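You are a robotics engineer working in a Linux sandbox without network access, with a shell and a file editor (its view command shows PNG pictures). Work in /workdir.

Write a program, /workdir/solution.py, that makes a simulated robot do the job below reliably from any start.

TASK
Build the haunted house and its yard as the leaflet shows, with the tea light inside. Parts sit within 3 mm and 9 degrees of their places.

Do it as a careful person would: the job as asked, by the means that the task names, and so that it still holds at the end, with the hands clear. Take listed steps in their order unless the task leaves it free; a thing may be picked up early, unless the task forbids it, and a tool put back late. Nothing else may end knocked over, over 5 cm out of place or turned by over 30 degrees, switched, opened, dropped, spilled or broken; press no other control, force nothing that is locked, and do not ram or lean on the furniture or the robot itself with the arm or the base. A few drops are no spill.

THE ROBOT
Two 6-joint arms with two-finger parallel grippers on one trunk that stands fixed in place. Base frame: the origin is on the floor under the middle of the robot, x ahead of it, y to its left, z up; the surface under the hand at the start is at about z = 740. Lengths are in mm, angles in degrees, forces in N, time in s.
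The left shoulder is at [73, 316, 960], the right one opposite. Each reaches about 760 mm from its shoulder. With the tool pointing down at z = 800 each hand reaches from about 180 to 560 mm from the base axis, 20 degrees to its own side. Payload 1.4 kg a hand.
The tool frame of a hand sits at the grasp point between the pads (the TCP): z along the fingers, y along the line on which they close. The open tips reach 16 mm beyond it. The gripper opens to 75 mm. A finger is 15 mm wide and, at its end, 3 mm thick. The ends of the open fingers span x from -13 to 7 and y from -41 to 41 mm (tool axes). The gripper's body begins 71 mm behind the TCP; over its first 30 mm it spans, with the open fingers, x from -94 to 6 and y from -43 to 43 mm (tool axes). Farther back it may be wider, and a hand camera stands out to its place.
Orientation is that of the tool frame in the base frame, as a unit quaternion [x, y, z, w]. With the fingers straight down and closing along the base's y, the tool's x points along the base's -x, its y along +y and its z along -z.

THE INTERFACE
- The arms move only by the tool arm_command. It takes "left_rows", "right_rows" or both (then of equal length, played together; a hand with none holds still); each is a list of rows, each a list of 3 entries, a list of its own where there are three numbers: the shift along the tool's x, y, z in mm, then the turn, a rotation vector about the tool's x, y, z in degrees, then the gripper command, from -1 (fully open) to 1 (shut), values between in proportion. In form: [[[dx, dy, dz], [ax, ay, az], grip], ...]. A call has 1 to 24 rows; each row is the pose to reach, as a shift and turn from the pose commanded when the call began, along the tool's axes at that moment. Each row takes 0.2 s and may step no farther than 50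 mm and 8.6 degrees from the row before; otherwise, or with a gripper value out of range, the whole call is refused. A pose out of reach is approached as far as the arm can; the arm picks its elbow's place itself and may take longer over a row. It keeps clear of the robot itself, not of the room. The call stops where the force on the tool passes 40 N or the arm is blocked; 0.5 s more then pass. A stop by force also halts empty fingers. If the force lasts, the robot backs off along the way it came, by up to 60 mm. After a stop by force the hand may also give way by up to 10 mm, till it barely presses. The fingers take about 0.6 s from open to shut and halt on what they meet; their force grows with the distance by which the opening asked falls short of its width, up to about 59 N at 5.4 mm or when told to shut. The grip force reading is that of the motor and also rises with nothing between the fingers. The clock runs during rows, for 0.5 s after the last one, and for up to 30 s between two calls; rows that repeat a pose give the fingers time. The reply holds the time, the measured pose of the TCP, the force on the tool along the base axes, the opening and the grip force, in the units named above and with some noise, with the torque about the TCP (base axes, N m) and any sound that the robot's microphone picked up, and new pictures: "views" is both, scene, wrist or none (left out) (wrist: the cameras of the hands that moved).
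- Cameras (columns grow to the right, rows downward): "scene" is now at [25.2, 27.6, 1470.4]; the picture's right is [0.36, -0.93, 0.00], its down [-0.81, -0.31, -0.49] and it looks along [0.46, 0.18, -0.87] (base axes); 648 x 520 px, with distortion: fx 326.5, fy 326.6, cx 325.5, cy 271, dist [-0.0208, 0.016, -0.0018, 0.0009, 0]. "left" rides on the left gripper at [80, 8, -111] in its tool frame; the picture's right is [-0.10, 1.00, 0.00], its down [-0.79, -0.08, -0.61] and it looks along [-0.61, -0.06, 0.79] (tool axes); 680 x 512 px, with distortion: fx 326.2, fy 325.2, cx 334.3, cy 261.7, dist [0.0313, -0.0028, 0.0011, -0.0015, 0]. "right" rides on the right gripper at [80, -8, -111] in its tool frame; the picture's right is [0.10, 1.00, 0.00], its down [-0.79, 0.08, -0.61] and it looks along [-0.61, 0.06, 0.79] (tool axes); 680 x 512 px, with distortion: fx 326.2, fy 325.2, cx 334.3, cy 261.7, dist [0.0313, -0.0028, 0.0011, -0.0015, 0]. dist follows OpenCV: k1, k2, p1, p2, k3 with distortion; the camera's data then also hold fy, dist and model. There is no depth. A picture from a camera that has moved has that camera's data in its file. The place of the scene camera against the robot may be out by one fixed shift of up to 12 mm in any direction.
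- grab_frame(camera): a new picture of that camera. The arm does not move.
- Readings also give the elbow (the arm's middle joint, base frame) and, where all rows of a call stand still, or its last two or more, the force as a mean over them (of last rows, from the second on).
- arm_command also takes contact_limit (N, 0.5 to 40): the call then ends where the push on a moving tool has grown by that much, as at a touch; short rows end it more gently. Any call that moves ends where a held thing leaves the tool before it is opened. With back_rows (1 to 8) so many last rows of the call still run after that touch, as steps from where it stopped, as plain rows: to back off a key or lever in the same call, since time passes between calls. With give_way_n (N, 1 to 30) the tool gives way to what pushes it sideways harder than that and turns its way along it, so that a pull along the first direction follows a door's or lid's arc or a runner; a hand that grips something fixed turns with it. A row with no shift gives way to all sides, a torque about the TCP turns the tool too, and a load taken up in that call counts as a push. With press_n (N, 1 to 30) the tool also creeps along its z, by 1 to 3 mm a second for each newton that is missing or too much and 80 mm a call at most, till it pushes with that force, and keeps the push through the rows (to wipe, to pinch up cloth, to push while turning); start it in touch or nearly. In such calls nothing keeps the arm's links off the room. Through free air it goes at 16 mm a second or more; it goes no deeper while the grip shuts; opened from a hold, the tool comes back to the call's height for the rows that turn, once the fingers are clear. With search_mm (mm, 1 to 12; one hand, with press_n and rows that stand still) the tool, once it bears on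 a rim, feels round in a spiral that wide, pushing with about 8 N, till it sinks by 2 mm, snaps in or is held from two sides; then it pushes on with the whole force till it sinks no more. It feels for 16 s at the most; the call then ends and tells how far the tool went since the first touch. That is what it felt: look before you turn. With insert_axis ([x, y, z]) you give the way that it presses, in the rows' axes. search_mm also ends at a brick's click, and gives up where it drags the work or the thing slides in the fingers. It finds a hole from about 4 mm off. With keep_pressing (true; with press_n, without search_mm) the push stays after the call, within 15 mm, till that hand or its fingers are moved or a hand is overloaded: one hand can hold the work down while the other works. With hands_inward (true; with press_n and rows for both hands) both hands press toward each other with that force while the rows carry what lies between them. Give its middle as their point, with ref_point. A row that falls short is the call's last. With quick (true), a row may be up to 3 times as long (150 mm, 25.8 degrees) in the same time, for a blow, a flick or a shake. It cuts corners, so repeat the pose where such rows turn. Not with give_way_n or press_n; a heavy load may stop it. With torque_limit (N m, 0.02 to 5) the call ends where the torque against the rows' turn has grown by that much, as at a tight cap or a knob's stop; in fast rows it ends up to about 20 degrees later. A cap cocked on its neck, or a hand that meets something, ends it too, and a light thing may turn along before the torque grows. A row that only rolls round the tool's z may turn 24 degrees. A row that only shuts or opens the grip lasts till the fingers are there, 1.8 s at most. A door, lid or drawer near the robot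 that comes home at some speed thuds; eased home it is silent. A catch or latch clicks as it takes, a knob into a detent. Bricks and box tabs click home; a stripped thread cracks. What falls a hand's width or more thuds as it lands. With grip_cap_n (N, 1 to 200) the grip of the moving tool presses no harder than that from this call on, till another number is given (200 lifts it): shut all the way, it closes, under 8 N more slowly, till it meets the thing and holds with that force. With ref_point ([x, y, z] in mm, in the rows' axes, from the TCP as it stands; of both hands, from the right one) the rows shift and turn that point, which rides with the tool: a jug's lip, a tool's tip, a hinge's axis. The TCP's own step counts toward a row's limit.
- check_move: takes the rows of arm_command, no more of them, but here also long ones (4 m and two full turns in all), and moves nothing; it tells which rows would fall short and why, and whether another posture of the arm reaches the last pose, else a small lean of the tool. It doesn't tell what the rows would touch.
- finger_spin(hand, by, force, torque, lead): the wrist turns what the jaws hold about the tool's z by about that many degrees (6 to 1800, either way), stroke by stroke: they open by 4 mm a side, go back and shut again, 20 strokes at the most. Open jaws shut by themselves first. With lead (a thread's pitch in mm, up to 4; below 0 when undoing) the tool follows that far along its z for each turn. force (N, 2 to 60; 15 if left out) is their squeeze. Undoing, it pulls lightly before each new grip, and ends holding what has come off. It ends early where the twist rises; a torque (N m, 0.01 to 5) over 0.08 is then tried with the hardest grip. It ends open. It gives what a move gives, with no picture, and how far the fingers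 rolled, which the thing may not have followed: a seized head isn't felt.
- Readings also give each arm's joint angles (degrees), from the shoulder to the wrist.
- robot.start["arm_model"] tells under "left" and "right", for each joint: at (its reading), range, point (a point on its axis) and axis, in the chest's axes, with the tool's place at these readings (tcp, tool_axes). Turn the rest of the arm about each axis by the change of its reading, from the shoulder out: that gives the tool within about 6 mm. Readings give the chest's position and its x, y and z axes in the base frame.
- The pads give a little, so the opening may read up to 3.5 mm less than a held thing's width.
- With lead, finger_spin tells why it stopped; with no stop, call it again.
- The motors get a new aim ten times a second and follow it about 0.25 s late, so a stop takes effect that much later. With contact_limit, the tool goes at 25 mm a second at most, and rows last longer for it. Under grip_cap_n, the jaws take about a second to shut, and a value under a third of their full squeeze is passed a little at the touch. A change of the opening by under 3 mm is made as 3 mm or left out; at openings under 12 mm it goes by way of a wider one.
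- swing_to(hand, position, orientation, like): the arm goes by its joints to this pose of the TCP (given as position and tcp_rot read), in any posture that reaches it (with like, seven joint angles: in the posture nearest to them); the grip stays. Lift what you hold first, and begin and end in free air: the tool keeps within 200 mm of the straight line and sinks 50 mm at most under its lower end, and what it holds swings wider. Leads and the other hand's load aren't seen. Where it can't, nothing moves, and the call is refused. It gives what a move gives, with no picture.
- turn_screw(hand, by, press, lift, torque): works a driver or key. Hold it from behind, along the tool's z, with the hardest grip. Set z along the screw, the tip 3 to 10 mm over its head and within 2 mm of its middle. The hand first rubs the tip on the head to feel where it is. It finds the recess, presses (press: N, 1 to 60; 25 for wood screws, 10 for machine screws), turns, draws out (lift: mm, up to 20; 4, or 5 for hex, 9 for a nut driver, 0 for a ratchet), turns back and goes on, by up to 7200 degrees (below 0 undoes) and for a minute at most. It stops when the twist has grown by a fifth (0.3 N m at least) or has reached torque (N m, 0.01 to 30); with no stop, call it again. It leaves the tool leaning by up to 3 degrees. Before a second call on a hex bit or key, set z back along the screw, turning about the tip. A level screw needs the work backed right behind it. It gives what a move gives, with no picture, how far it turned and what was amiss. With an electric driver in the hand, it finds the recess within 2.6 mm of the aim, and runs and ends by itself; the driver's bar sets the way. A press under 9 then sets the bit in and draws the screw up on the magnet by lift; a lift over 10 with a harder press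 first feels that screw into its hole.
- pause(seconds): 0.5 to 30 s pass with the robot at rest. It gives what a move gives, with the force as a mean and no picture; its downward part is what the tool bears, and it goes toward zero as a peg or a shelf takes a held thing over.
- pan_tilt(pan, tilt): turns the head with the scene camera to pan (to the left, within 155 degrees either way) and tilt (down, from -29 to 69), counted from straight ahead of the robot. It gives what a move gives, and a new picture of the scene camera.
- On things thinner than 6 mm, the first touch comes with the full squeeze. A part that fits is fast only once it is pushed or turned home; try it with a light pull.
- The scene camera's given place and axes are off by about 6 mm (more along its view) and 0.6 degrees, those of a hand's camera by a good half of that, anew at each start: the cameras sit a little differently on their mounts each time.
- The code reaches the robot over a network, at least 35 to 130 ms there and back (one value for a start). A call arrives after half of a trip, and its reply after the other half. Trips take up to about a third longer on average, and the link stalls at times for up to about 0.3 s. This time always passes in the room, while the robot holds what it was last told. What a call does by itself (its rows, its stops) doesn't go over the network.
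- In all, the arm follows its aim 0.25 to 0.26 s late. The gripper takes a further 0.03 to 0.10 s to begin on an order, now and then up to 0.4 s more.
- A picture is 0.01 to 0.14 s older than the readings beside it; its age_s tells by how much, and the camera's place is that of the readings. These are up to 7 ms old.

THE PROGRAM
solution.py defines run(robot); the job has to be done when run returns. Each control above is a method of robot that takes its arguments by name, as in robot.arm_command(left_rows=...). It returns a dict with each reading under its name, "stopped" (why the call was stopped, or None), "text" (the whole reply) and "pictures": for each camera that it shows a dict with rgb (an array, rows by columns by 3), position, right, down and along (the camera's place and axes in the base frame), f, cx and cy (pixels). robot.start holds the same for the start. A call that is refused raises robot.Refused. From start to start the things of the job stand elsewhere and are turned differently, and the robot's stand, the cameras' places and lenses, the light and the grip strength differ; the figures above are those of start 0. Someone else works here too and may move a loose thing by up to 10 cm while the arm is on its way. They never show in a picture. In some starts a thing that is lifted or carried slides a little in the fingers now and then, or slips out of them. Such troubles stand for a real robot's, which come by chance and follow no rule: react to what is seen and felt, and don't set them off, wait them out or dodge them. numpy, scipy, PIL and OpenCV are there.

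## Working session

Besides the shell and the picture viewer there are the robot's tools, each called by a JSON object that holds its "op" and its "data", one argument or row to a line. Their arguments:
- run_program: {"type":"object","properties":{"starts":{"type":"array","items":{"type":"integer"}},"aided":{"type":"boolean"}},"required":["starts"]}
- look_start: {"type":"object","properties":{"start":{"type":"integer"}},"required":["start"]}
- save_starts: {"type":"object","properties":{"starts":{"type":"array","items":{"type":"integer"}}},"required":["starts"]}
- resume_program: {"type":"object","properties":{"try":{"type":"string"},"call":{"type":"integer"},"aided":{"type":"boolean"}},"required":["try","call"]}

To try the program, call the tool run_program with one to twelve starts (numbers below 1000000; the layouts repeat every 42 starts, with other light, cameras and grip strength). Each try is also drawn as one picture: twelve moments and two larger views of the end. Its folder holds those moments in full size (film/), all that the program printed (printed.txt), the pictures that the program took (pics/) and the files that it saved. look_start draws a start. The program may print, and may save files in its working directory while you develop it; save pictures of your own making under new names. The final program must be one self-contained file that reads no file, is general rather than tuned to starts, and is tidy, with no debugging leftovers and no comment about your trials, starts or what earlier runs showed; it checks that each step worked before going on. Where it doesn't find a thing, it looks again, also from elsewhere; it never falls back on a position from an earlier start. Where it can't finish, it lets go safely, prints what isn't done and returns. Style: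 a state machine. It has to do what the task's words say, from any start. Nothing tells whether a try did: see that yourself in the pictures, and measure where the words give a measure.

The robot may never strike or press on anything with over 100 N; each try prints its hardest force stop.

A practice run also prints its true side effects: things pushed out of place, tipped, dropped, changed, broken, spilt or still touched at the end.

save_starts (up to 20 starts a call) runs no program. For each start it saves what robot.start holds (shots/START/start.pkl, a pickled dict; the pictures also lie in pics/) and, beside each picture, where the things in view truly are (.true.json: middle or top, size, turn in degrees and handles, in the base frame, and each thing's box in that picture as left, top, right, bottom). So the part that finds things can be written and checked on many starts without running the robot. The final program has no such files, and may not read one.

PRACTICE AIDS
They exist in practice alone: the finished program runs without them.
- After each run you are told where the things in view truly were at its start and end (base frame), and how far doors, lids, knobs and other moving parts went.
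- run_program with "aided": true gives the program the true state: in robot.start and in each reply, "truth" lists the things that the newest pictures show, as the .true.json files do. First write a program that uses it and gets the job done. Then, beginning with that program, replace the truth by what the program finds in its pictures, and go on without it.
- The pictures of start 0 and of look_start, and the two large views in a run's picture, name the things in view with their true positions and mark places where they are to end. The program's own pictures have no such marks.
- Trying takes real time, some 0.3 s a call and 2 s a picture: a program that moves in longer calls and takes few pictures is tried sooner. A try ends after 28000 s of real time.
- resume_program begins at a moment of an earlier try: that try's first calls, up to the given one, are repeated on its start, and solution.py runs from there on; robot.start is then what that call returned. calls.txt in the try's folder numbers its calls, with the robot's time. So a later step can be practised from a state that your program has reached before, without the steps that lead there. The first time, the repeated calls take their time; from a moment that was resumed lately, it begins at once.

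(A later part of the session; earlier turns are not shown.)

```bash
cd /workdir; ls; ls dev dev/src; wc -l dev/src/*.py dev/*.py; ls runs
```

```text
dev
pics
runs
shots
solution.py
start0
tmp
dev:
__pycache__
arm0.py
basefit.py
basegeo.npy
cal.pkl
calfit.py
fing.py
fing2.py
fing3.py
flat.pkl
flat.py
flat2.py
flat3.py
flat4.py
kin.py
kinfit.py
load.py
med.pkl
mont.py
mount_left.npy
mount_right.npy
posed.pkl
shapes.py
src
steps.py
t_cal.py
vis0.py

dev/src:
10_geometry.py
20_models.py
30_belief.py
40_vision.py
  148 dev/src/10_geometry.py
  175 dev/src/20_models.py
  149 dev/src/30_belief.py
  196 dev/src/40_vision.py
   54 dev/arm0.py
   56 dev/basefit.py
   12 dev/calfit.py
   18 dev/fing.py
   20 dev/fing2.py
   46 dev/fing3.py
   10 dev/flat.py
   17 dev/flat2.py
   21 dev/flat3.py
   16 dev/flat4.py
   39 dev/kin.py
   49 dev/kinfit.py
   19 dev/load.py
   17 dev/mont.py
   20 dev/shapes.py
   13 dev/steps.py
   38 dev/t_cal.py
   46 dev/vis0.py
 1179 total
002_start1
005_start0
006_start0
006_start4
007_start4
008_start13
008_start4
008_start6
009_start6
```

```bash
cd /workdir/dev; cat src/10_geometry.py src/20_models.py
```

```text
import math
from dataclasses import dataclass, field

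import cv2
import numpy as np
from scipy.spatial.transform import Rotation

# --------------------------------------------------------------------------
# Poses (4 x 4 matrices; mm and degrees)
# --------------------------------------------------------------------------


def turn(axis, degrees):
    """Turn about a coordinate axis; an array of angles gives an array of poses."""
    angle = np.radians(degrees)
    i, j = (axis + 1) % 3, (axis + 2) % 3
    T = np.zeros(np.shape(angle) + (4, 4))
    T[..., axis, axis] = T[..., 3, 3] = 1
    T[..., i, i] = T[..., j, j] = np.cos(angle)
    T[..., j, i] = np.sin(angle)
    T[..., i, j] = -T[..., j, i]
    return T


def shift(x=0.0, y=0.0, z=0.0):
    T = np.eye(4)
    T[:3, 3] = x, y, z
    return T


def twist(v):
    """Pose from a shift and a rotation vector (six numbers, or rows of six)."""
    v = np.asarray(v, float)
    T = np.zeros(v.shape[:-1] + (4, 4))
    if v.ndim == 1:
        T[:3, :3] = cv2.Rodrigues(np.radians(v[3:]))[0]
    else:
        T[:, :3, :3] = Rotation.from_rotvec(v[:, 3:], degrees=True).as_matrix()
    T[..., :3, 3] = v[..., :3]
    T[..., 3, 3] = 1
    return T


def untwist(T):
    vector = Rotation.from_matrix(T[..., :3, :3]).as_rotvec(degrees=True)
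    return np.concatenate([T[..., :3, 3], vector], -1)


inv = np.linalg.inv


def apply(T, points):
    """Points (n, 3) moved by a pose, or by each of an array of poses."""
    return np.asarray(points, float) @ np.swapaxes(T[..., :3, :3], -1, -2) + T[..., None, :3, 3]


def norm(v):
    return np.linalg.norm(v, axis=-1)


def unit(v):
    return v / np.maximum(norm(v), 1e-9)[..., None]


def gap(A, B):
    """Distance and angle between two poses."""
    d = untwist(inv(A) @ B)
    return norm(d[..., :3]), norm(d[..., 3:])


def heading(T):
    return math.degrees(math.atan2(T[1, 0], T[0, 0]))


def flat(x, y, z, yaw):
    return shift(x, y, z) @ turn(2, yaw)


# --------------------------------------------------------------------------
# The robot
# --------------------------------------------------------------------------

SIDE = {"left": 1.0, "right": -1.0}
OTHER = {"left": "right", "right": "left"}
SHOULDER = np.array([60.0, 300.0, 960.0])
SHOULDER_OUT, UPPER_ARM, FOREARM, ELBOW_OUT, WRIST = 20.0, 264.0, 245.0, 60.0, 73.7
HAND = np.array([44.1, 0.0, 166.5])
JOINT_RANGE = np.array([[-148, 173], [-88, 118], [2, 175], [-88, 88], [2, 178], [-118, 118.0]])
FULL_OPENING = 75.0
DOWN = turn(1, 180)


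def links(hand, q):
    """Frames of the six joints and of the tool, for one posture or rows of them."""
    s, q = SIDE[hand], np.asarray(q, float)
    steps = (shift(*SHOULDER * (1, s, 1)) @ turn(2, -s * q[..., 0]),
             shift(x=SHOULDER_OUT) @ turn(1, q[..., 1]),
             shift(z=UPPER_ARM) @ turn(1, q[..., 2]),
             shift(-ELBOW_OUT, 0, FOREARM) @ turn(1, q[..., 3]),
             shift(z=WRIST) @ turn(0, s * (90 - q[..., 4])),
             turn(2, -s * q[..., 5]),
             shift(*HAND))
    frames = [steps[0]]
    for step in steps[1:]:
        frames.append(frames[-1] @ step)
    return frames


def forward(hand, q):
    return links(hand, q)[-1]


def backward(hand, T):
    """Joint angles for a tool pose or an array of them; NaN where it is too far."""
    s = SIDE[hand]
    wrist = T[..., :3, 3] - T[..., :3, :3] @ HAND - SHOULDER * (1, s, 1)
    azimuth = np.degrees(np.arctan2(wrist[..., 1], wrist[..., 0]))
    local = turn(2, -azimuth) @ T
    pitch = np.degrees(np.arctan2(local[..., 0, 2], local[..., 2, 2])) % 360
    lean = np.degrees(np.arcsin(np.clip(-local[..., 1, 2], -1, 1)))
    rest = turn(0, -lean) @ turn(1, -pitch) @ local
    roll = np.degrees(np.arctan2(rest[..., 1, 0], rest[..., 0, 0]))
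    out = norm(wrist[..., :2]) - SHOULDER_OUT - WRIST * np.sin(np.radians(pitch))
    up = wrist[..., 2] - WRIST * np.cos(np.radians(pitch))
    fore = math.hypot(FOREARM, ELBOW_OUT)
    cosine = (out**2 + up**2 - UPPER_ARM**2 - fore**2) / (2 * UPPER_ARM * fore)
    bend = np.arccos(np.where(abs(cosine) <= 1, cosine, np.nan))
    shoulder = np.degrees(np.arctan2(out, up) - np.arctan2(fore * np.sin(bend), UPPER_ARM + fore * cosine))
    elbow = np.degrees(bend + math.atan2(ELBOW_OUT, FOREARM))
    return np.stack([-s * azimuth, shoulder, elbow, pitch - shoulder - elbow, 90 - s * lean, -s * roll], -1)


def slack(q):
    """Degrees left to the nearest joint stop or to a stretched elbow; negative out of reach."""
    room = np.minimum(q - JOINT_RANGE[:, 0], JOINT_RANGE[:, 1] - q).min(-1)
    return np.nan_to_num(np.minimum(room, (q[..., 2] - 20) / 2), nan=-90.0)


def hand_weight_torques(hand, q):
    frames = links(hand, q)
    middle = apply(frames[-1], [(-35, 0, -110)])[0]
    axes = [frames[j][:3, 1] for j in (1, 2, 3)] + [-SIDE[hand] * frames[4][:3, 0]]
    return np.array([axis @ np.cross(middle - frames[j + 1][:3, 3], (0, 0, -0.012))
                     for j, axis in enumerate(axes)])


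def camera_mount(hand):
    return shift(80.4, 7.9 * SIDE[hand], -111.3) @ turn(2, 90 + 5.6 * SIDE[hand]) @ turn(0, -37.76)
# --------------------------------------------------------------------------
# The kit: every piece is a few extruded outlines
# --------------------------------------------------------------------------

TABLE_Z, BOARD, THICK, TAB, SLOT = 740.0, 12.0, 4.0, 7.7, 4.6


class Prism:
    """An outline with holes, extruded from `low` to `high` along the z of its frame.

    Cut edges are burnt dark. `face` tells how the faces look: "dark", "light"
    (lighter than anything seen in their holes) or "painted".
    """

    CELL = 0.5

    def __init__(self, outline, low, high, face="painted", holes=(), frame=None, step=2.0, burnt=True):
        self.outline = np.asarray(outline, float)
        self.holes = [np.asarray(h, float)[::-1] for h in holes]
        self.low, self.high, self.face, self.burnt = low, high, face, burnt
        self.frame = np.eye(4) if frame is None else frame
        rims = [self._rim(self.outline, step)] + [self._rim(h, 2.0) for h in self.holes]
        self.points, self.normals, self.lengths = (np.concatenate(x) for x in zip(*rims))
        self.in_hole = np.arange(len(self.points)) >= len(rims[0][0])
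        self.box = np.array([np.r_[self.outline.min(0), low], np.r_[self.outline.max(0), high]])
        self.origin = self.box[0, :2] - 30
        size = np.int32((self.box[1, :2] + 30 - self.origin) / self.CELL)
        solid = np.zeros(size[::-1], np.uint8)
        cv2.fillPoly(solid, [np.int32(np.round((self.outline - self.origin) / self.CELL * 16))], 1, shift=4)
        self.field = self.CELL * (cv2.distanceTransform(1 - solid, cv2.DIST_L2, 5)
                                  - cv2.distanceTransform(solid, cv2.DIST_L2, 5) + solid)

    @staticmethod
    def _rim(corners, step):
        points, normals, lengths = [], [], []
        for a, b in zip(corners, np.roll(corners, -1, 0)):
            length = norm(b - a)
            if length < 1.2:
                continue
            along = (b - a) / length
            count = max(1, round((length - 1.5) / step))
            at = 0.75 + (np.arange(count) + 0.5) * (length - 1.5) / count
            points += list(a + at[:, None] * along)
            normals += [(along[1], -along[0])] * count
            lengths += [length / count] * count
        return np.array(points), np.array(normals), np.array(lengths)

    def distance(self, points):
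        """Signed distance of points given in the prism's frame."""
        cells = (points[..., :2] - self.origin) / self.CELL
        kept = np.clip(cells, 0, np.array(self.field.shape[::-1]) - 1.0)
        index = np.int32(kept + 0.5)
        side = self.field[index[..., 1], index[..., 0]] + 0.8 * self.CELL * norm(cells - kept)
        level = np.maximum(self.low - points[..., 2], points[..., 2] - self.high)
        return np.where((side > 0) & (level > 0), np.hypot(side, level), np.maximum(side, level))

    def hides(self, points, eye, margin):
        """Which of the points lie behind this prism, seen from the eye (all in its frame)."""
        first, last = ray_in_box(points, eye, self.box + [[-margin], [margin]])
        hit = np.flatnonzero(first < last)
        hidden = np.zeros(len(points), bool)
        at = first[hit, None] + (last - first)[hit, None] * np.linspace(0.02, 0.98, 16)
        probes = points[hit, None] + at[..., None] * (eye - points[hit])[:, None]
        hidden[hit] = self.distance(probes).min(1) < margin
        return hidden

    def edges(self, eye):
        """Edges facing the eye: points, tangents, way to the brighter side, whether that is known, length."""
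        facing = ((eye[:2] - self.points) * self.normals).sum(1) > 0
        out = np.c_[self.normals, np.zeros(len(facing))]
        along = np.cross((0, 0, 1.0), out)
        found = []
        for level, up in ((self.low, -1.0), (self.high, 1.0)):
            points = np.c_[self.points, np.full(len(facing), level)]
            if (eye[2] - level) * up <= 0:
                keep, bright, known = facing & ~self.in_hole, np.tile((0, 0, up), (len(out), 1)), self.burnt
            elif self.face == "dark":
                keep, bright, known = ~facing, out, True
            else:
                keep, bright = np.ones_like(facing), -out
                known = (facing & self.burnt) | (self.in_hole & (self.face == "light"))
            known = np.broadcast_to(known, keep.shape)
            found.append((points[keep], along[keep], bright[keep], known[keep], self.lengths[keep]))
        sides = unit(np.roll(self.outline, -1, 0) - self.outline) @ [[0, -1], [1, 0]]
        before = np.roll(sides, 1, 0)
        sight = eye[:2] - self.outline
        convex = before[:, 0] * sides[:, 1] - before[:, 1] * sides[:, 0] > 0
        grazed = np.flatnonzero(convex & ((sight * sides).sum(1) * (sight * before).sum(1) < 0))
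        count = max(3, round((self.high - self.low) / 2))
        for part in (np.arange(count) + 1) / (count + 1):
            n = len(grazed)
            found.append((np.c_[self.outline[grazed], np.full(n, self.low + part * (self.high - self.low))],
                          np.tile((0, 0, 1.0), (n, 1)), np.c_[(sides + before)[grazed], np.zeros(n)],
                          np.full(n, self.burnt), np.full(n, 2.0)))
        return [np.concatenate(x) for x in zip(*found)]


def ray_in_box(points, eye, box):
    """The stretch of each way from a point (0) to the eye (1) that lies in a box."""
    way = eye - points
    way = np.where(abs(way) < 1e-9, 1e-9, way)
    a, b = (box[0] - points) / way, (box[1] - points) / way
    return np.maximum(np.minimum(a, b).max(-1), 0), np.minimum(np.maximum(a, b).min(-1), 1)


def mirrored(half):
    """A closed outline from its right half, listed from the bottom up."""
    return list(half) + [(-x, z) for x, z in reversed(half) if x > 1e-6]


def arc(x, y, rx, ry, first, last, count):
    return [(x + rx * math.cos(a), y + ry * math.sin(a)) for a in np.radians(np.linspace(first, last, count))]


def circle(x, y, r, count=24):
    return arc(x, y, r, r, 0, 360 - 360 / count, count)


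def oblong(x, y, width, depth):
    return [(x + i * width / 2, y + j * depth / 2) for i, j in ((-1, -1), (1, -1), (1, 1), (-1, 1))]


def tab(half):
    return [(half - 1.5, 0), (half, 1.5), (half, TAB)]


def slit(x, mouth, end):
    """A cross-lap slit with a flared mouth, from left to right."""
    flare = mouth + math.copysign(2.3, end - mouth)
    return [(x - 3.6, mouth), (x - 2.3, flare), (x - 2.3, end), (x + 2.3, end), (x + 2.3, flare), (x + 3.6, mouth)]


def plate(outline, face="painted", holes=()):
    """An upright plate: x along it, y across it, z up from its foot."""
    return [Prism(outline, -THICK / 2, THICK / 2, face, holes, turn(0, 90))]


def gable(half_tab, holes):
    return plate(mirrored(tab(half_tab) + slit(42, TAB, 42.7) + [
        (54, TAB), (54, 77.7), (35.8, 93.9), (39.2, 97.7), (39, 99.8), (29.7, 108.1), (27.6, 108.2),
        (24.2, 104.2), (3.4, 122.7), (2.3, 120.7), (2.3, 110.7)]), holes=holes)


SHAPES = {
    "wall": plate(mirrored(tab(19) + [(54, TAB), (54, 77.7)] + slit(42, 77.7, 42.4)[::-1])),
    "door gable": gable(23, [[(-10.7, 13.5), (10.7, 13.5)] + arc(0, 44.5, 10.7, 10.7, 0, 180, 7)]),
    "window gable": gable(15, [circle(0, 85.7, 9.2, 14)]),
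    "ridge": plate([(-63.5, 0)] + slit(-52, 0, 10.8) + slit(32, 0, 10.8) + [(63.5, 0), (63.5, 39)]
                   + slit(52, 39, 27.2)[::-1]
                   + [p for x in (30.8, 16.5, 2.2, -12.1) for p in ((x + 4.3, 39), (x, 44.5), (x - 4.3, 39))]
                   + [(-26, 39), (-26, 56.6), (-23, 56.6), (-23, 63), (-47, 63), (-47, 56.6), (-44, 56.6),
                      (-44, 39), (-63.5, 39)]),
    "bat": plate(mirrored(slit(0, 0, 11.8)[3:] + [
        (8.3, 0), (11, 11.4), (19.4, 9.2), (23.4, 16), (31.8, 15), (36.8, 24.4), (28.2, 36.6), (16.4, 37.8),
        (9.2, 31.4), (7.2, 42), (3, 35.8)]), "dark"),
    "forked tree": plate(mirrored(tab(10) + [
        (15.5, TAB), (9.4, 20.5), (9.4, 57.5), (24, 77), (32, 83), (34.3, 86.5), (32, 89.5), (25, 87), (25, 109),
        (21, 111), (17.5, 109), (17, 80), (6.5, 65.5), (3.8, 65), (2.3, 62), (2.3, 37.5)]), "dark"),
    "tall tree": plate(mirrored(slit(0, 0, 30.5)[3:] + [
        (16.5, 0), (9.5, 16), (9.5, 68), (20, 79.5), (30, 81), (32, 84.5), (29.5, 87.5), (19, 85.5), (8.6, 76),
        (6.4, 91), (19.3, 106.5), (18, 110.5), (14.7, 110.3), (5.6, 100), (3.6, 122)]), "dark"),
    "fence": plate(mirrored(tab(27.2) + [(36.5, TAB)] + [
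        p for x in (32, 19.2, 6.4) for p in ((x + 4.5, 39), (x + 4.5, 40.7), (x, 46.7), (x - 4.5, 40.7), (x - 4.5, 39))])),
    "ghost": plate(mirrored(tab(12) + [(18.5, TAB), (16.2, 35), (25, 42), (26, 45.5), (23, 48.5), (14.7, 45.3)]
                            + arc(0, 51.5, 14.5, 14.5, 0, 90, 6))),
    "pumpkin": plate(mirrored(tab(15.7) + arc(7, 25, 18, 19, -55, 90, 9) + [(3.3, 43.6), (3.3, 52)])),
    "gravestone": plate(mirrored(tab(7.5) + [(13.5, TAB)] + arc(0, 34.2, 13.5, 13.5, 0, 90, 6))),
}

HOUSE = (-35.0, 42.0)
BASE_SLOTS = [(-35, 84, 30.6, SLOT), (-35, 0, 46.6, SLOT), (-77, 42, SLOT, 38.6), (7, 42, SLOT, 38.6),
              (74, 55, 20.6, SLOT), (48, -18, 15.6, SLOT), (92, -18, 15.6, SLOT), (22, -58, 32, SLOT),
              (70, -96, 55, SLOT), (-70, -96, 55, SLOT), (-85, -52, 24.6, SLOT)]
SHAPES["base"] = [Prism(oblong(0, 0, 228, 220), -BOARD, 0, "light",
                        [oblong(*s) for s in BASE_SLOTS] + [circle(*HOUSE, 20.3)], step=6)]
```

```bash
cd /workdir/dev; cat src/30_belief.py src/40_vision.py
```

```text
# --------------------------------------------------------------------------
# What is known: one Kalman filter over the arms' errors and the things' poses
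# --------------------------------------------------------------------------

ARM_ERRORS = {  # block: spread before anything is seen
    "stand": [1.5, 1.5, 1.0, 0.2, 0.2, 0.3],
    "zero": [0.7, 1.0, 1.0, 2.0, 2.0, 3.0],
    "gain": [0.15, 0.3, 0.2, 0.25, 0.25, 0.15],
    "sag": [0.1, 0.15, 0.4, 0.5],
    "wobble": [0.04, 0.04, 0.05, 0.15, 0.1, 0.12],
    "mount": [2.3, 2.0, 4.5, 0.3, 0.3, 0.3],
}
MIDDLE_POSTURE = np.array([0, 40, 70, 60, 90, 0.0])
BACKLASH = 0.125


@dataclass
class Thing:
    name: str
    shape: list
    parent: str = None  # a thing, a hand or None for the room
    nominal: np.ndarray = None


@dataclass
class ArmState:
    reading: np.ndarray = None
    joints: np.ndarray = None
    opening: float = FULL_OPENING
    force: np.ndarray = None
    play: float = 0.0  # how far the first joint's link trails its motor


class Belief:
    def __init__(self):
        self.blocks, self.x, self.P = {}, np.zeros(0), np.zeros((0, 0))
        self.things = {}
        self.arms = {hand: ArmState() for hand in SIDE}
        for hand in SIDE:
            for block, spread in ARM_ERRORS.items():
                self.restart((hand, block), spread)
        self.restart(("scene", "mount"), [7, 7, 10, 0.6, 0.6, 0.6])

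    def restart(self, key, spread):
        if key not in self.blocks:
            self.blocks[key] = np.arange(len(spread)) + len(self.x)
            self.x, self.P = np.pad(self.x, (0, len(spread))), np.pad(self.P, (0, len(spread)))
        at = self.blocks[key]
        self.x[at] = self.P[at] = self.P[:, at] = 0
        self.P[at, at] = np.square(spread)

    def loosen(self, name, spread):
        at = self.blocks[name]
        self.P[at, at] += np.square(spread)

    def spread(self, name):
        at = self.blocks[name]
        return np.sqrt(self.P[at, at])

    def put(self, name, parent, pose, spread, shape=None):
        """Believe a thing to be at a pose in its parent's frame."""
        self.things[name] = Thing(name, shape or self.things[name].shape, parent, pose)
        self.restart(name, spread)

    def attach(self, name, parent, spread):
        self.put(name, parent, inv(self.pose(parent)) @ self.pose(name), spread)

    def children(self, parent):
        return [name for name, thing in self.things.items() if thing.parent == parent]

    def read(self, reply):
        for hand, arm in self.arms.items():
            if hand + "_position" not in reply:
                continue
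            reading = shift(*reply[hand + "_position"])
            reading[:3, :3] = Rotation.from_quat(reply[hand + "_tcp_rot"]).as_matrix()
            joints = np.delete(np.array(reply[hand + "_joint angles"], float), 2)
            if arm.joints is not None:
                self._follow(hand, joints - arm.joints)
            arm.reading, arm.joints = reading, joints
            arm.opening = reply[hand + "_grip_width"]
            arm.force = np.array(reply[hand + "_contact_force"], float)

    def _follow(self, hand, moved):
        """A moving arm takes up its backlash and forgets its last small errors."""
        arm = self.arms[hand]
        arm.play = float(np.clip(arm.play - moved[0], -BACKLASH, BACKLASH))
        kept = np.exp(-np.maximum(abs(moved) - 0.1, 0) / 3 - max(norm(moved) - 0.2, 0) / 25)
        at = self.blocks[hand, "wobble"]
        self.x[at] *= kept
        self.P[at] *= kept[:, None]
        self.P[:, at] *= kept
        self.P[at, at] += (1 - kept**2) * np.square(ARM_ERRORS["wobble"])

    def correction(self, hand, q, x=None, play=0.0):
        """The pose that turns a tool reading at this posture into the tool's true pose."""
        x = self.x if x is None else x
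        part = {block: x[..., self.blocks[hand, block]] for block in ARM_ERRORS}
        true = q + part["zero"] + part["wobble"] + part["gain"] * np.radians(q - MIDDLE_POSTURE)
        true[..., 0] += play
        true[..., 1:5] += part["sag"] * hand_weight_torques(hand, q)
        shoulder = shift(*SHOULDER * (1, SIDE[hand], 1))
        return shoulder @ twist(part["stand"]) @ inv(shoulder) @ forward(hand, true) @ inv(forward(hand, q))

    def pose(self, name, x=None):
        """True pose of a thing or a tool in the room; rows of states give an array of poses."""
        x = self.x if x is None else x
        if name is None:
            return np.eye(4)
        if name in SIDE:
            arm = self.arms[name]
            return self.correction(name, arm.joints, x, arm.play) @ arm.reading
        return self.pose(self.things[name].parent, x) @ self.local(name, x)

    def local(self, name, x=None):
        return self.things[name].nominal @ twist((self.x if x is None else x)[..., self.blocks[name]])

    def mount(self, hand, x=None):
        return camera_mount(hand) @ twist((self.x if x is None else x)[..., self.blocks[hand, "mount"]])

    def camera(self, picture, x=None):
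        x = self.x if x is None else x
        if picture.camera in SIDE:
            return self.pose(picture.camera, x) @ self.mount(picture.camera, x)
        return picture.given @ twist(x[..., self.blocks["scene", "mount"]])

    def reading_for(self, hand, true):
        """What the arm reads when its tool is truly at this pose."""
        reading = true
        for _ in range(3):
            q = backward(hand, reading)
            if np.isnan(q).any():
                q = self.arms[hand].joints if reading is true else last
            reading, last = inv(self.correction(hand, q, play=self.arms[hand].play)) @ true, q
        return reading

    def predict(self, relation):
        """A pose that depends on the state: its value, Jacobian and covariance."""
        poses = relation(np.vstack([self.x, self.x + 1e-3 * np.eye(len(self.x))]))
        H = untwist(inv(poses[0]) @ poses[1:]).T / 1e-3
        return poses[0], H, H @ self.P @ H.T + np.diag([1e-3] * 3 + [1e-4] * 3)

    def learn(self, relation, H, prior, found, posterior):
        """Take over the pose and covariance that a measurement gave for a relation."""
        gain = self.P @ H.T @ inv(prior)
        for _ in range(3):
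            self.x = self.x + gain @ untwist(inv(relation(self.x)) @ found)
        self.P = self.P - gain @ (prior - posterior) @ gain.T
        self.P = (self.P + self.P.T) / 2
# --------------------------------------------------------------------------
# Seeing: the models' edges are fitted to the edges in a picture
# --------------------------------------------------------------------------


class Lens:
    def __init__(self, data):
        self.focal = np.array([data["f"], data.get("fy", data["f"])], float)
        self.centre = np.array([data["cx"], data["cy"]], float)
        self.dist = np.array(data.get("dist", np.zeros(5)), float)
        self.size = np.array(data["rgb"].shape[1::-1])

    def project(self, points):
        """Pixels of points given in the camera's frame."""
        depth = np.maximum(points[..., 2], 1.0)
        x, y = np.clip(points[..., 0] / depth, -2, 2), np.clip(points[..., 1] / depth, -2, 2)
        k1, k2, p1, p2, k3 = self.dist
        r = x * x + y * y
        radial = 1 + r * (k1 + r * (k2 + r * k3))
        return self.centre + self.focal * np.stack([x * radial + 2 * p1 * x * y + p2 * (r + 2 * x * x),
                                                    y * radial + p1 * (r + 2 * y * y) + 2 * p2 * x * y], -1)

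    def shows(self, pixels, border=5):
        return ((pixels > border) & (pixels < self.size - 1 - border)).all(-1)


class Picture(Lens):
    def __init__(self, camera, data):
        super().__init__(data)
        self.camera = camera
        u, _, v = np.linalg.svd(np.array([data["right"], data["down"], data["along"]], float).T)
        self.given = shift(*data["position"])
        self.given[:3, :3] = u @ v
        self.rgb = cv2.GaussianBlur(np.asarray(data["rgb"], np.float32), (0, 0), 0.7)
        self.light = (self.rgb.mean(2) + self.rgb.max(2)) / 2
        self._maps = {}

    def sample(self, image, pixels):
        pixels = pixels.astype(np.float32)
        return cv2.remap(image, pixels[..., 0], pixels[..., 1], cv2.INTER_CUBIC, borderMode=cv2.BORDER_REPLICATE)

    def edge_maps(self, blur):
        """Nearness to an edge: eight maps by the way it brightens, eight for colour edges of either way."""
        if not self._maps:
            level = cv2.GaussianBlur(self.light, (0, 0), 2) + 40
            dx, dy = (cv2.Sobel(np.dstack([self.light, self.rgb]), -1, *d, scale=1 / 8) / level[..., None]
                      for d in ((1, 0), (0, 1)))
            maps = []
            for angle in np.radians(np.arange(0, 180, 45)):
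                across = dx * math.cos(angle) + dy * math.sin(angle)
                clean = abs(across) - 0.8 * abs(dy * math.cos(angle) - dx * math.sin(angle))
                maps.append((clean[..., 0] * (across[..., 0] > 0), clean[..., 0] * (across[..., 0] < 0),
                             clean[..., 1:].max(2)))
            order = [m[k] for k in (0, 1, 2, 2) for m in maps]
            self._maps[0] = np.clip(np.float32(order) / 0.06 - 0.2, 0, 1)
        if blur not in self._maps:
            disc = cv2.getStructuringElement(cv2.MORPH_ELLIPSE, (2 * (blur // 2) + 1,) * 2)
            near = [cv2.GaussianBlur(cv2.dilate(m, disc), (0, 0), blur / 2) for m in self._maps[0][:12]]
            near = [m - 0.6 * cv2.blur(m, (6 * blur + 15,) * 2) for m in near]
            self._maps[blur] = np.float32(near + near[8:])
        return self._maps[blur]


@dataclass
class Edges:
    """Sample points on a model's edges, in the model's frame."""
    points: np.ndarray
    tangents: np.ndarray
    bright: np.ndarray
    known: np.ndarray
    lengths: np.ndarray

    def __getitem__(self, keep):
        return Edges(*(values[keep] for values in vars(self).values()))

    def __len__(self):
        return len(self.points)

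    @staticmethod
    def join(several):
        return Edges(*(np.concatenate(x) for x in zip(*(vars(e).values() for e in several))))

    def moved(self, T):
        R = T[:3, :3].T
        return Edges(apply(T, self.points), self.tangents @ R, self.bright @ R, self.known, self.lengths)

    def in_picture(self, lens, T):
        """Pixels, unit normals toward the brighter side, and weights by length in the picture."""
        pixels = lens.project(apply(T, self.points))
        along = (lens.project(apply(T, self.points + 0.1 * self.tangents)) - pixels) * 10
        normals = unit(along @ [[0, 1], [-1, 0]])
        side = ((lens.project(apply(T, self.points + 0.1 * self.bright)) - pixels) * normals).sum(-1)
        return pixels, normals * np.where(side < 0, -1, 1)[..., None], np.minimum(norm(along) * self.lengths / 3, 1.5)


def facing_edges(shape, eye):
    """A shape's edges that the shape itself does not hide from an eye in its frame."""
    edges = Edges.join([Edges(*prism.edges(apply(inv(prism.frame), [eye])[0])).moved(prism.frame) for prism in shape])
    for prism in shape:
        back = inv(prism.frame)
        edges = edges[~prism.hides(apply(back, edges.points), apply(back, [eye])[0], -0.35)]
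    return edges


def finger_edges(opening):
    """The outlines of the two fingertips as the hand's own camera sees them, in the tool's frame."""
    rows = []
    for side in (1, -1):
        for a, b, bright in (((6.5, 2.3, 13), (6.5, 5.6, -9), (0, 1, 0)), ((-5.4, 0, 12.8), (-30, 0, -20.4), (0, -1, 0)),
                             ((6.5, 0.5, 14.5), (6.5, 1.7, 14.5), (0, 0, 1))):
            a, b = (np.multiply(np.add(p, (0, opening / 2, 0)), (1, side, 1)) for p in (a, b))
            for part in np.linspace(0, 1, max(4, int(norm(b - a) / 2))):
                rows.append((a + part * (b - a), unit(b - a), np.multiply(bright, (1.0, side, 1)), True, 2.0))
    return Edges(*(np.array(x) for x in zip(*rows)))


def edge_scores(picture, edges, poses, blur, most=160):
    """How well the edges lie on the picture's, for each of an array of poses (model in camera)."""
    edges = edges[np.unique(np.linspace(0, len(edges) - 1, most).astype(int))]
    maps, scores = picture.edge_maps(blur), []
    for some in np.array_split(poses, 1 + len(poses) // 1500):
        alike = some if np.ptp(some[:, :3, :3], axis=0).max() > 0.4 else some[:1]
        _, normals, weights = edges.in_picture(picture, alike)
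        bins = np.int32(np.round(np.arctan2(normals[..., 1], normals[..., 0]) / (math.pi / 4))) % 8 + 8 * ~edges.known
        pixels = picture.project(apply(some, edges.points))
        index = np.int32(np.clip(pixels, 0, picture.size - 1) + 0.49)
        found = maps[bins, index[..., 1], index[..., 0]] * picture.shows(pixels, 1)
        scores.append((found * weights).sum(1) / weights.sum(1))
    return np.concatenate(scores)


def pixel_jacobian(picture, edges, T):
    """Pixels per unit of a twist of the model, shaped (point, 2, 6)."""
    moved = picture.project(apply(T @ twist(np.vstack([np.zeros(6), 0.01 * np.eye(6)])), edges.points))
    return np.moveaxis(moved[1:] - moved[0], 0, -1) / 0.01


def coarse_fit(picture, edges, T, prior, rng):
    """The twist, within the prior's spread, that brings the edges near the picture's."""
    J = pixel_jacobian(picture, edges, T)
    doubt = math.sqrt(np.einsum("nia,ab,nib->n", J, prior, J).mean())
    best, spread, unlikely = np.zeros(6), 1.7 * prior, inv(prior)
    for blur in (b for b in (8, 4, 2, 2) if doubt > 0.55 * b):
        tries = rng.multivariate_normal(best, spread, int(np.clip(25 * doubt**2, 500, 5000)), method="eigh")
        tries[0] = best
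        scores = edge_scores(picture, edges, T @ twist(tries), blur)
        scores -= 0.003 * np.einsum("na,ab,nb->n", tries, unlikely, tries)
        best = tries[np.argmax(scores)]
        spread = inv(unlikely + np.einsum("nia,nib->ab", J, J) / len(edges) / (0.45 * blur)**2)
        doubt = min(doubt, 2.0 * blur)
    return best


@dataclass
class Fit:
    pose: np.ndarray  # model in camera
    covariance: np.ndarray
    share: float  # of the expected edges that were found
    amount: float  # of edge that was found
    surprise: float  # squared distance from what was expected, in standard deviations


def edge_offsets(picture, edges, pixels, normals, reach):
    """For each sample the places of the two clearest edges along its normal, and their clearness."""
    steps = np.arange(-reach - 1, reach + 1.01, 0.5)
    probes = pixels[:, None] + steps[:, None] * normals[:, None]
    light, colour = picture.sample(picture.light, probes), picture.sample(picture.rgb, probes)
    slope = np.where(edges.known[:, None], light[:, 2:] - light[:, :-2], norm(colour[:, 2:] - colour[:, :-2]) / 1.5)
    clear = slope / (light.mean(1, keepdims=True) + 40)
    before, here, after = slope[:, :-2], slope[:, 1:-1], slope[:, 2:]
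    peaks = np.where((here >= before) & (here > after), clear[:, 1:-1], 0)
    places = steps[2:-2] + 0.25 * (before - after) / np.minimum(before - 2 * here + after, -1e-6)
    order = np.argsort(-peaks, 1)[:, :2]
    peaks = np.take_along_axis(peaks, order, 1)
    peaks[:, 1] *= peaks[:, 1] > 0.35 * peaks[:, 0]
    return np.take_along_axis(places, order, 1), np.clip(peaks / 0.04 - 0.7, 0, 1) * picture.shows(pixels, 3)[:, None]


def fine_fit(picture, edges, T, prior, start):
    """Robust least squares of the edge distances, from the twist `start` on."""
    d, unlikely = start.copy(), inv(prior)
    for reach, width in ((4, 1.5), (3, 0.8), (2.5, 0.6)):
        pixels, normals, weights = edges.in_picture(picture, T @ twist(d))
        J = np.einsum("ni,nia->na", normals, pixel_jacobian(picture, edges, T @ twist(d)))
        places, clear = edge_offsets(picture, edges, pixels, normals, reach)
        step = np.zeros(6)
        for _ in range(6):
            misses = places - (J @ step)[:, None]
            belief = clear / (1 + (misses / width)**2)**1.5
            pick = np.arange(len(edges)), belief.argmax(1)
            w = weights * belief[pick] / (0.35 + weights.sum() / 300)
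            information = (J.T * w) @ J
            step = np.linalg.solve(information + unlikely, (J.T * w) @ places[pick] - unlikely @ d)
        d = untwist(twist(d) @ twist(step))
    amount = (weights * clear[pick] * (abs(misses[pick]) < 1.2)).sum()
    return Fit(T @ twist(d), inv(information + unlikely), amount / weights.sum(), amount, d @ unlikely @ d)
```

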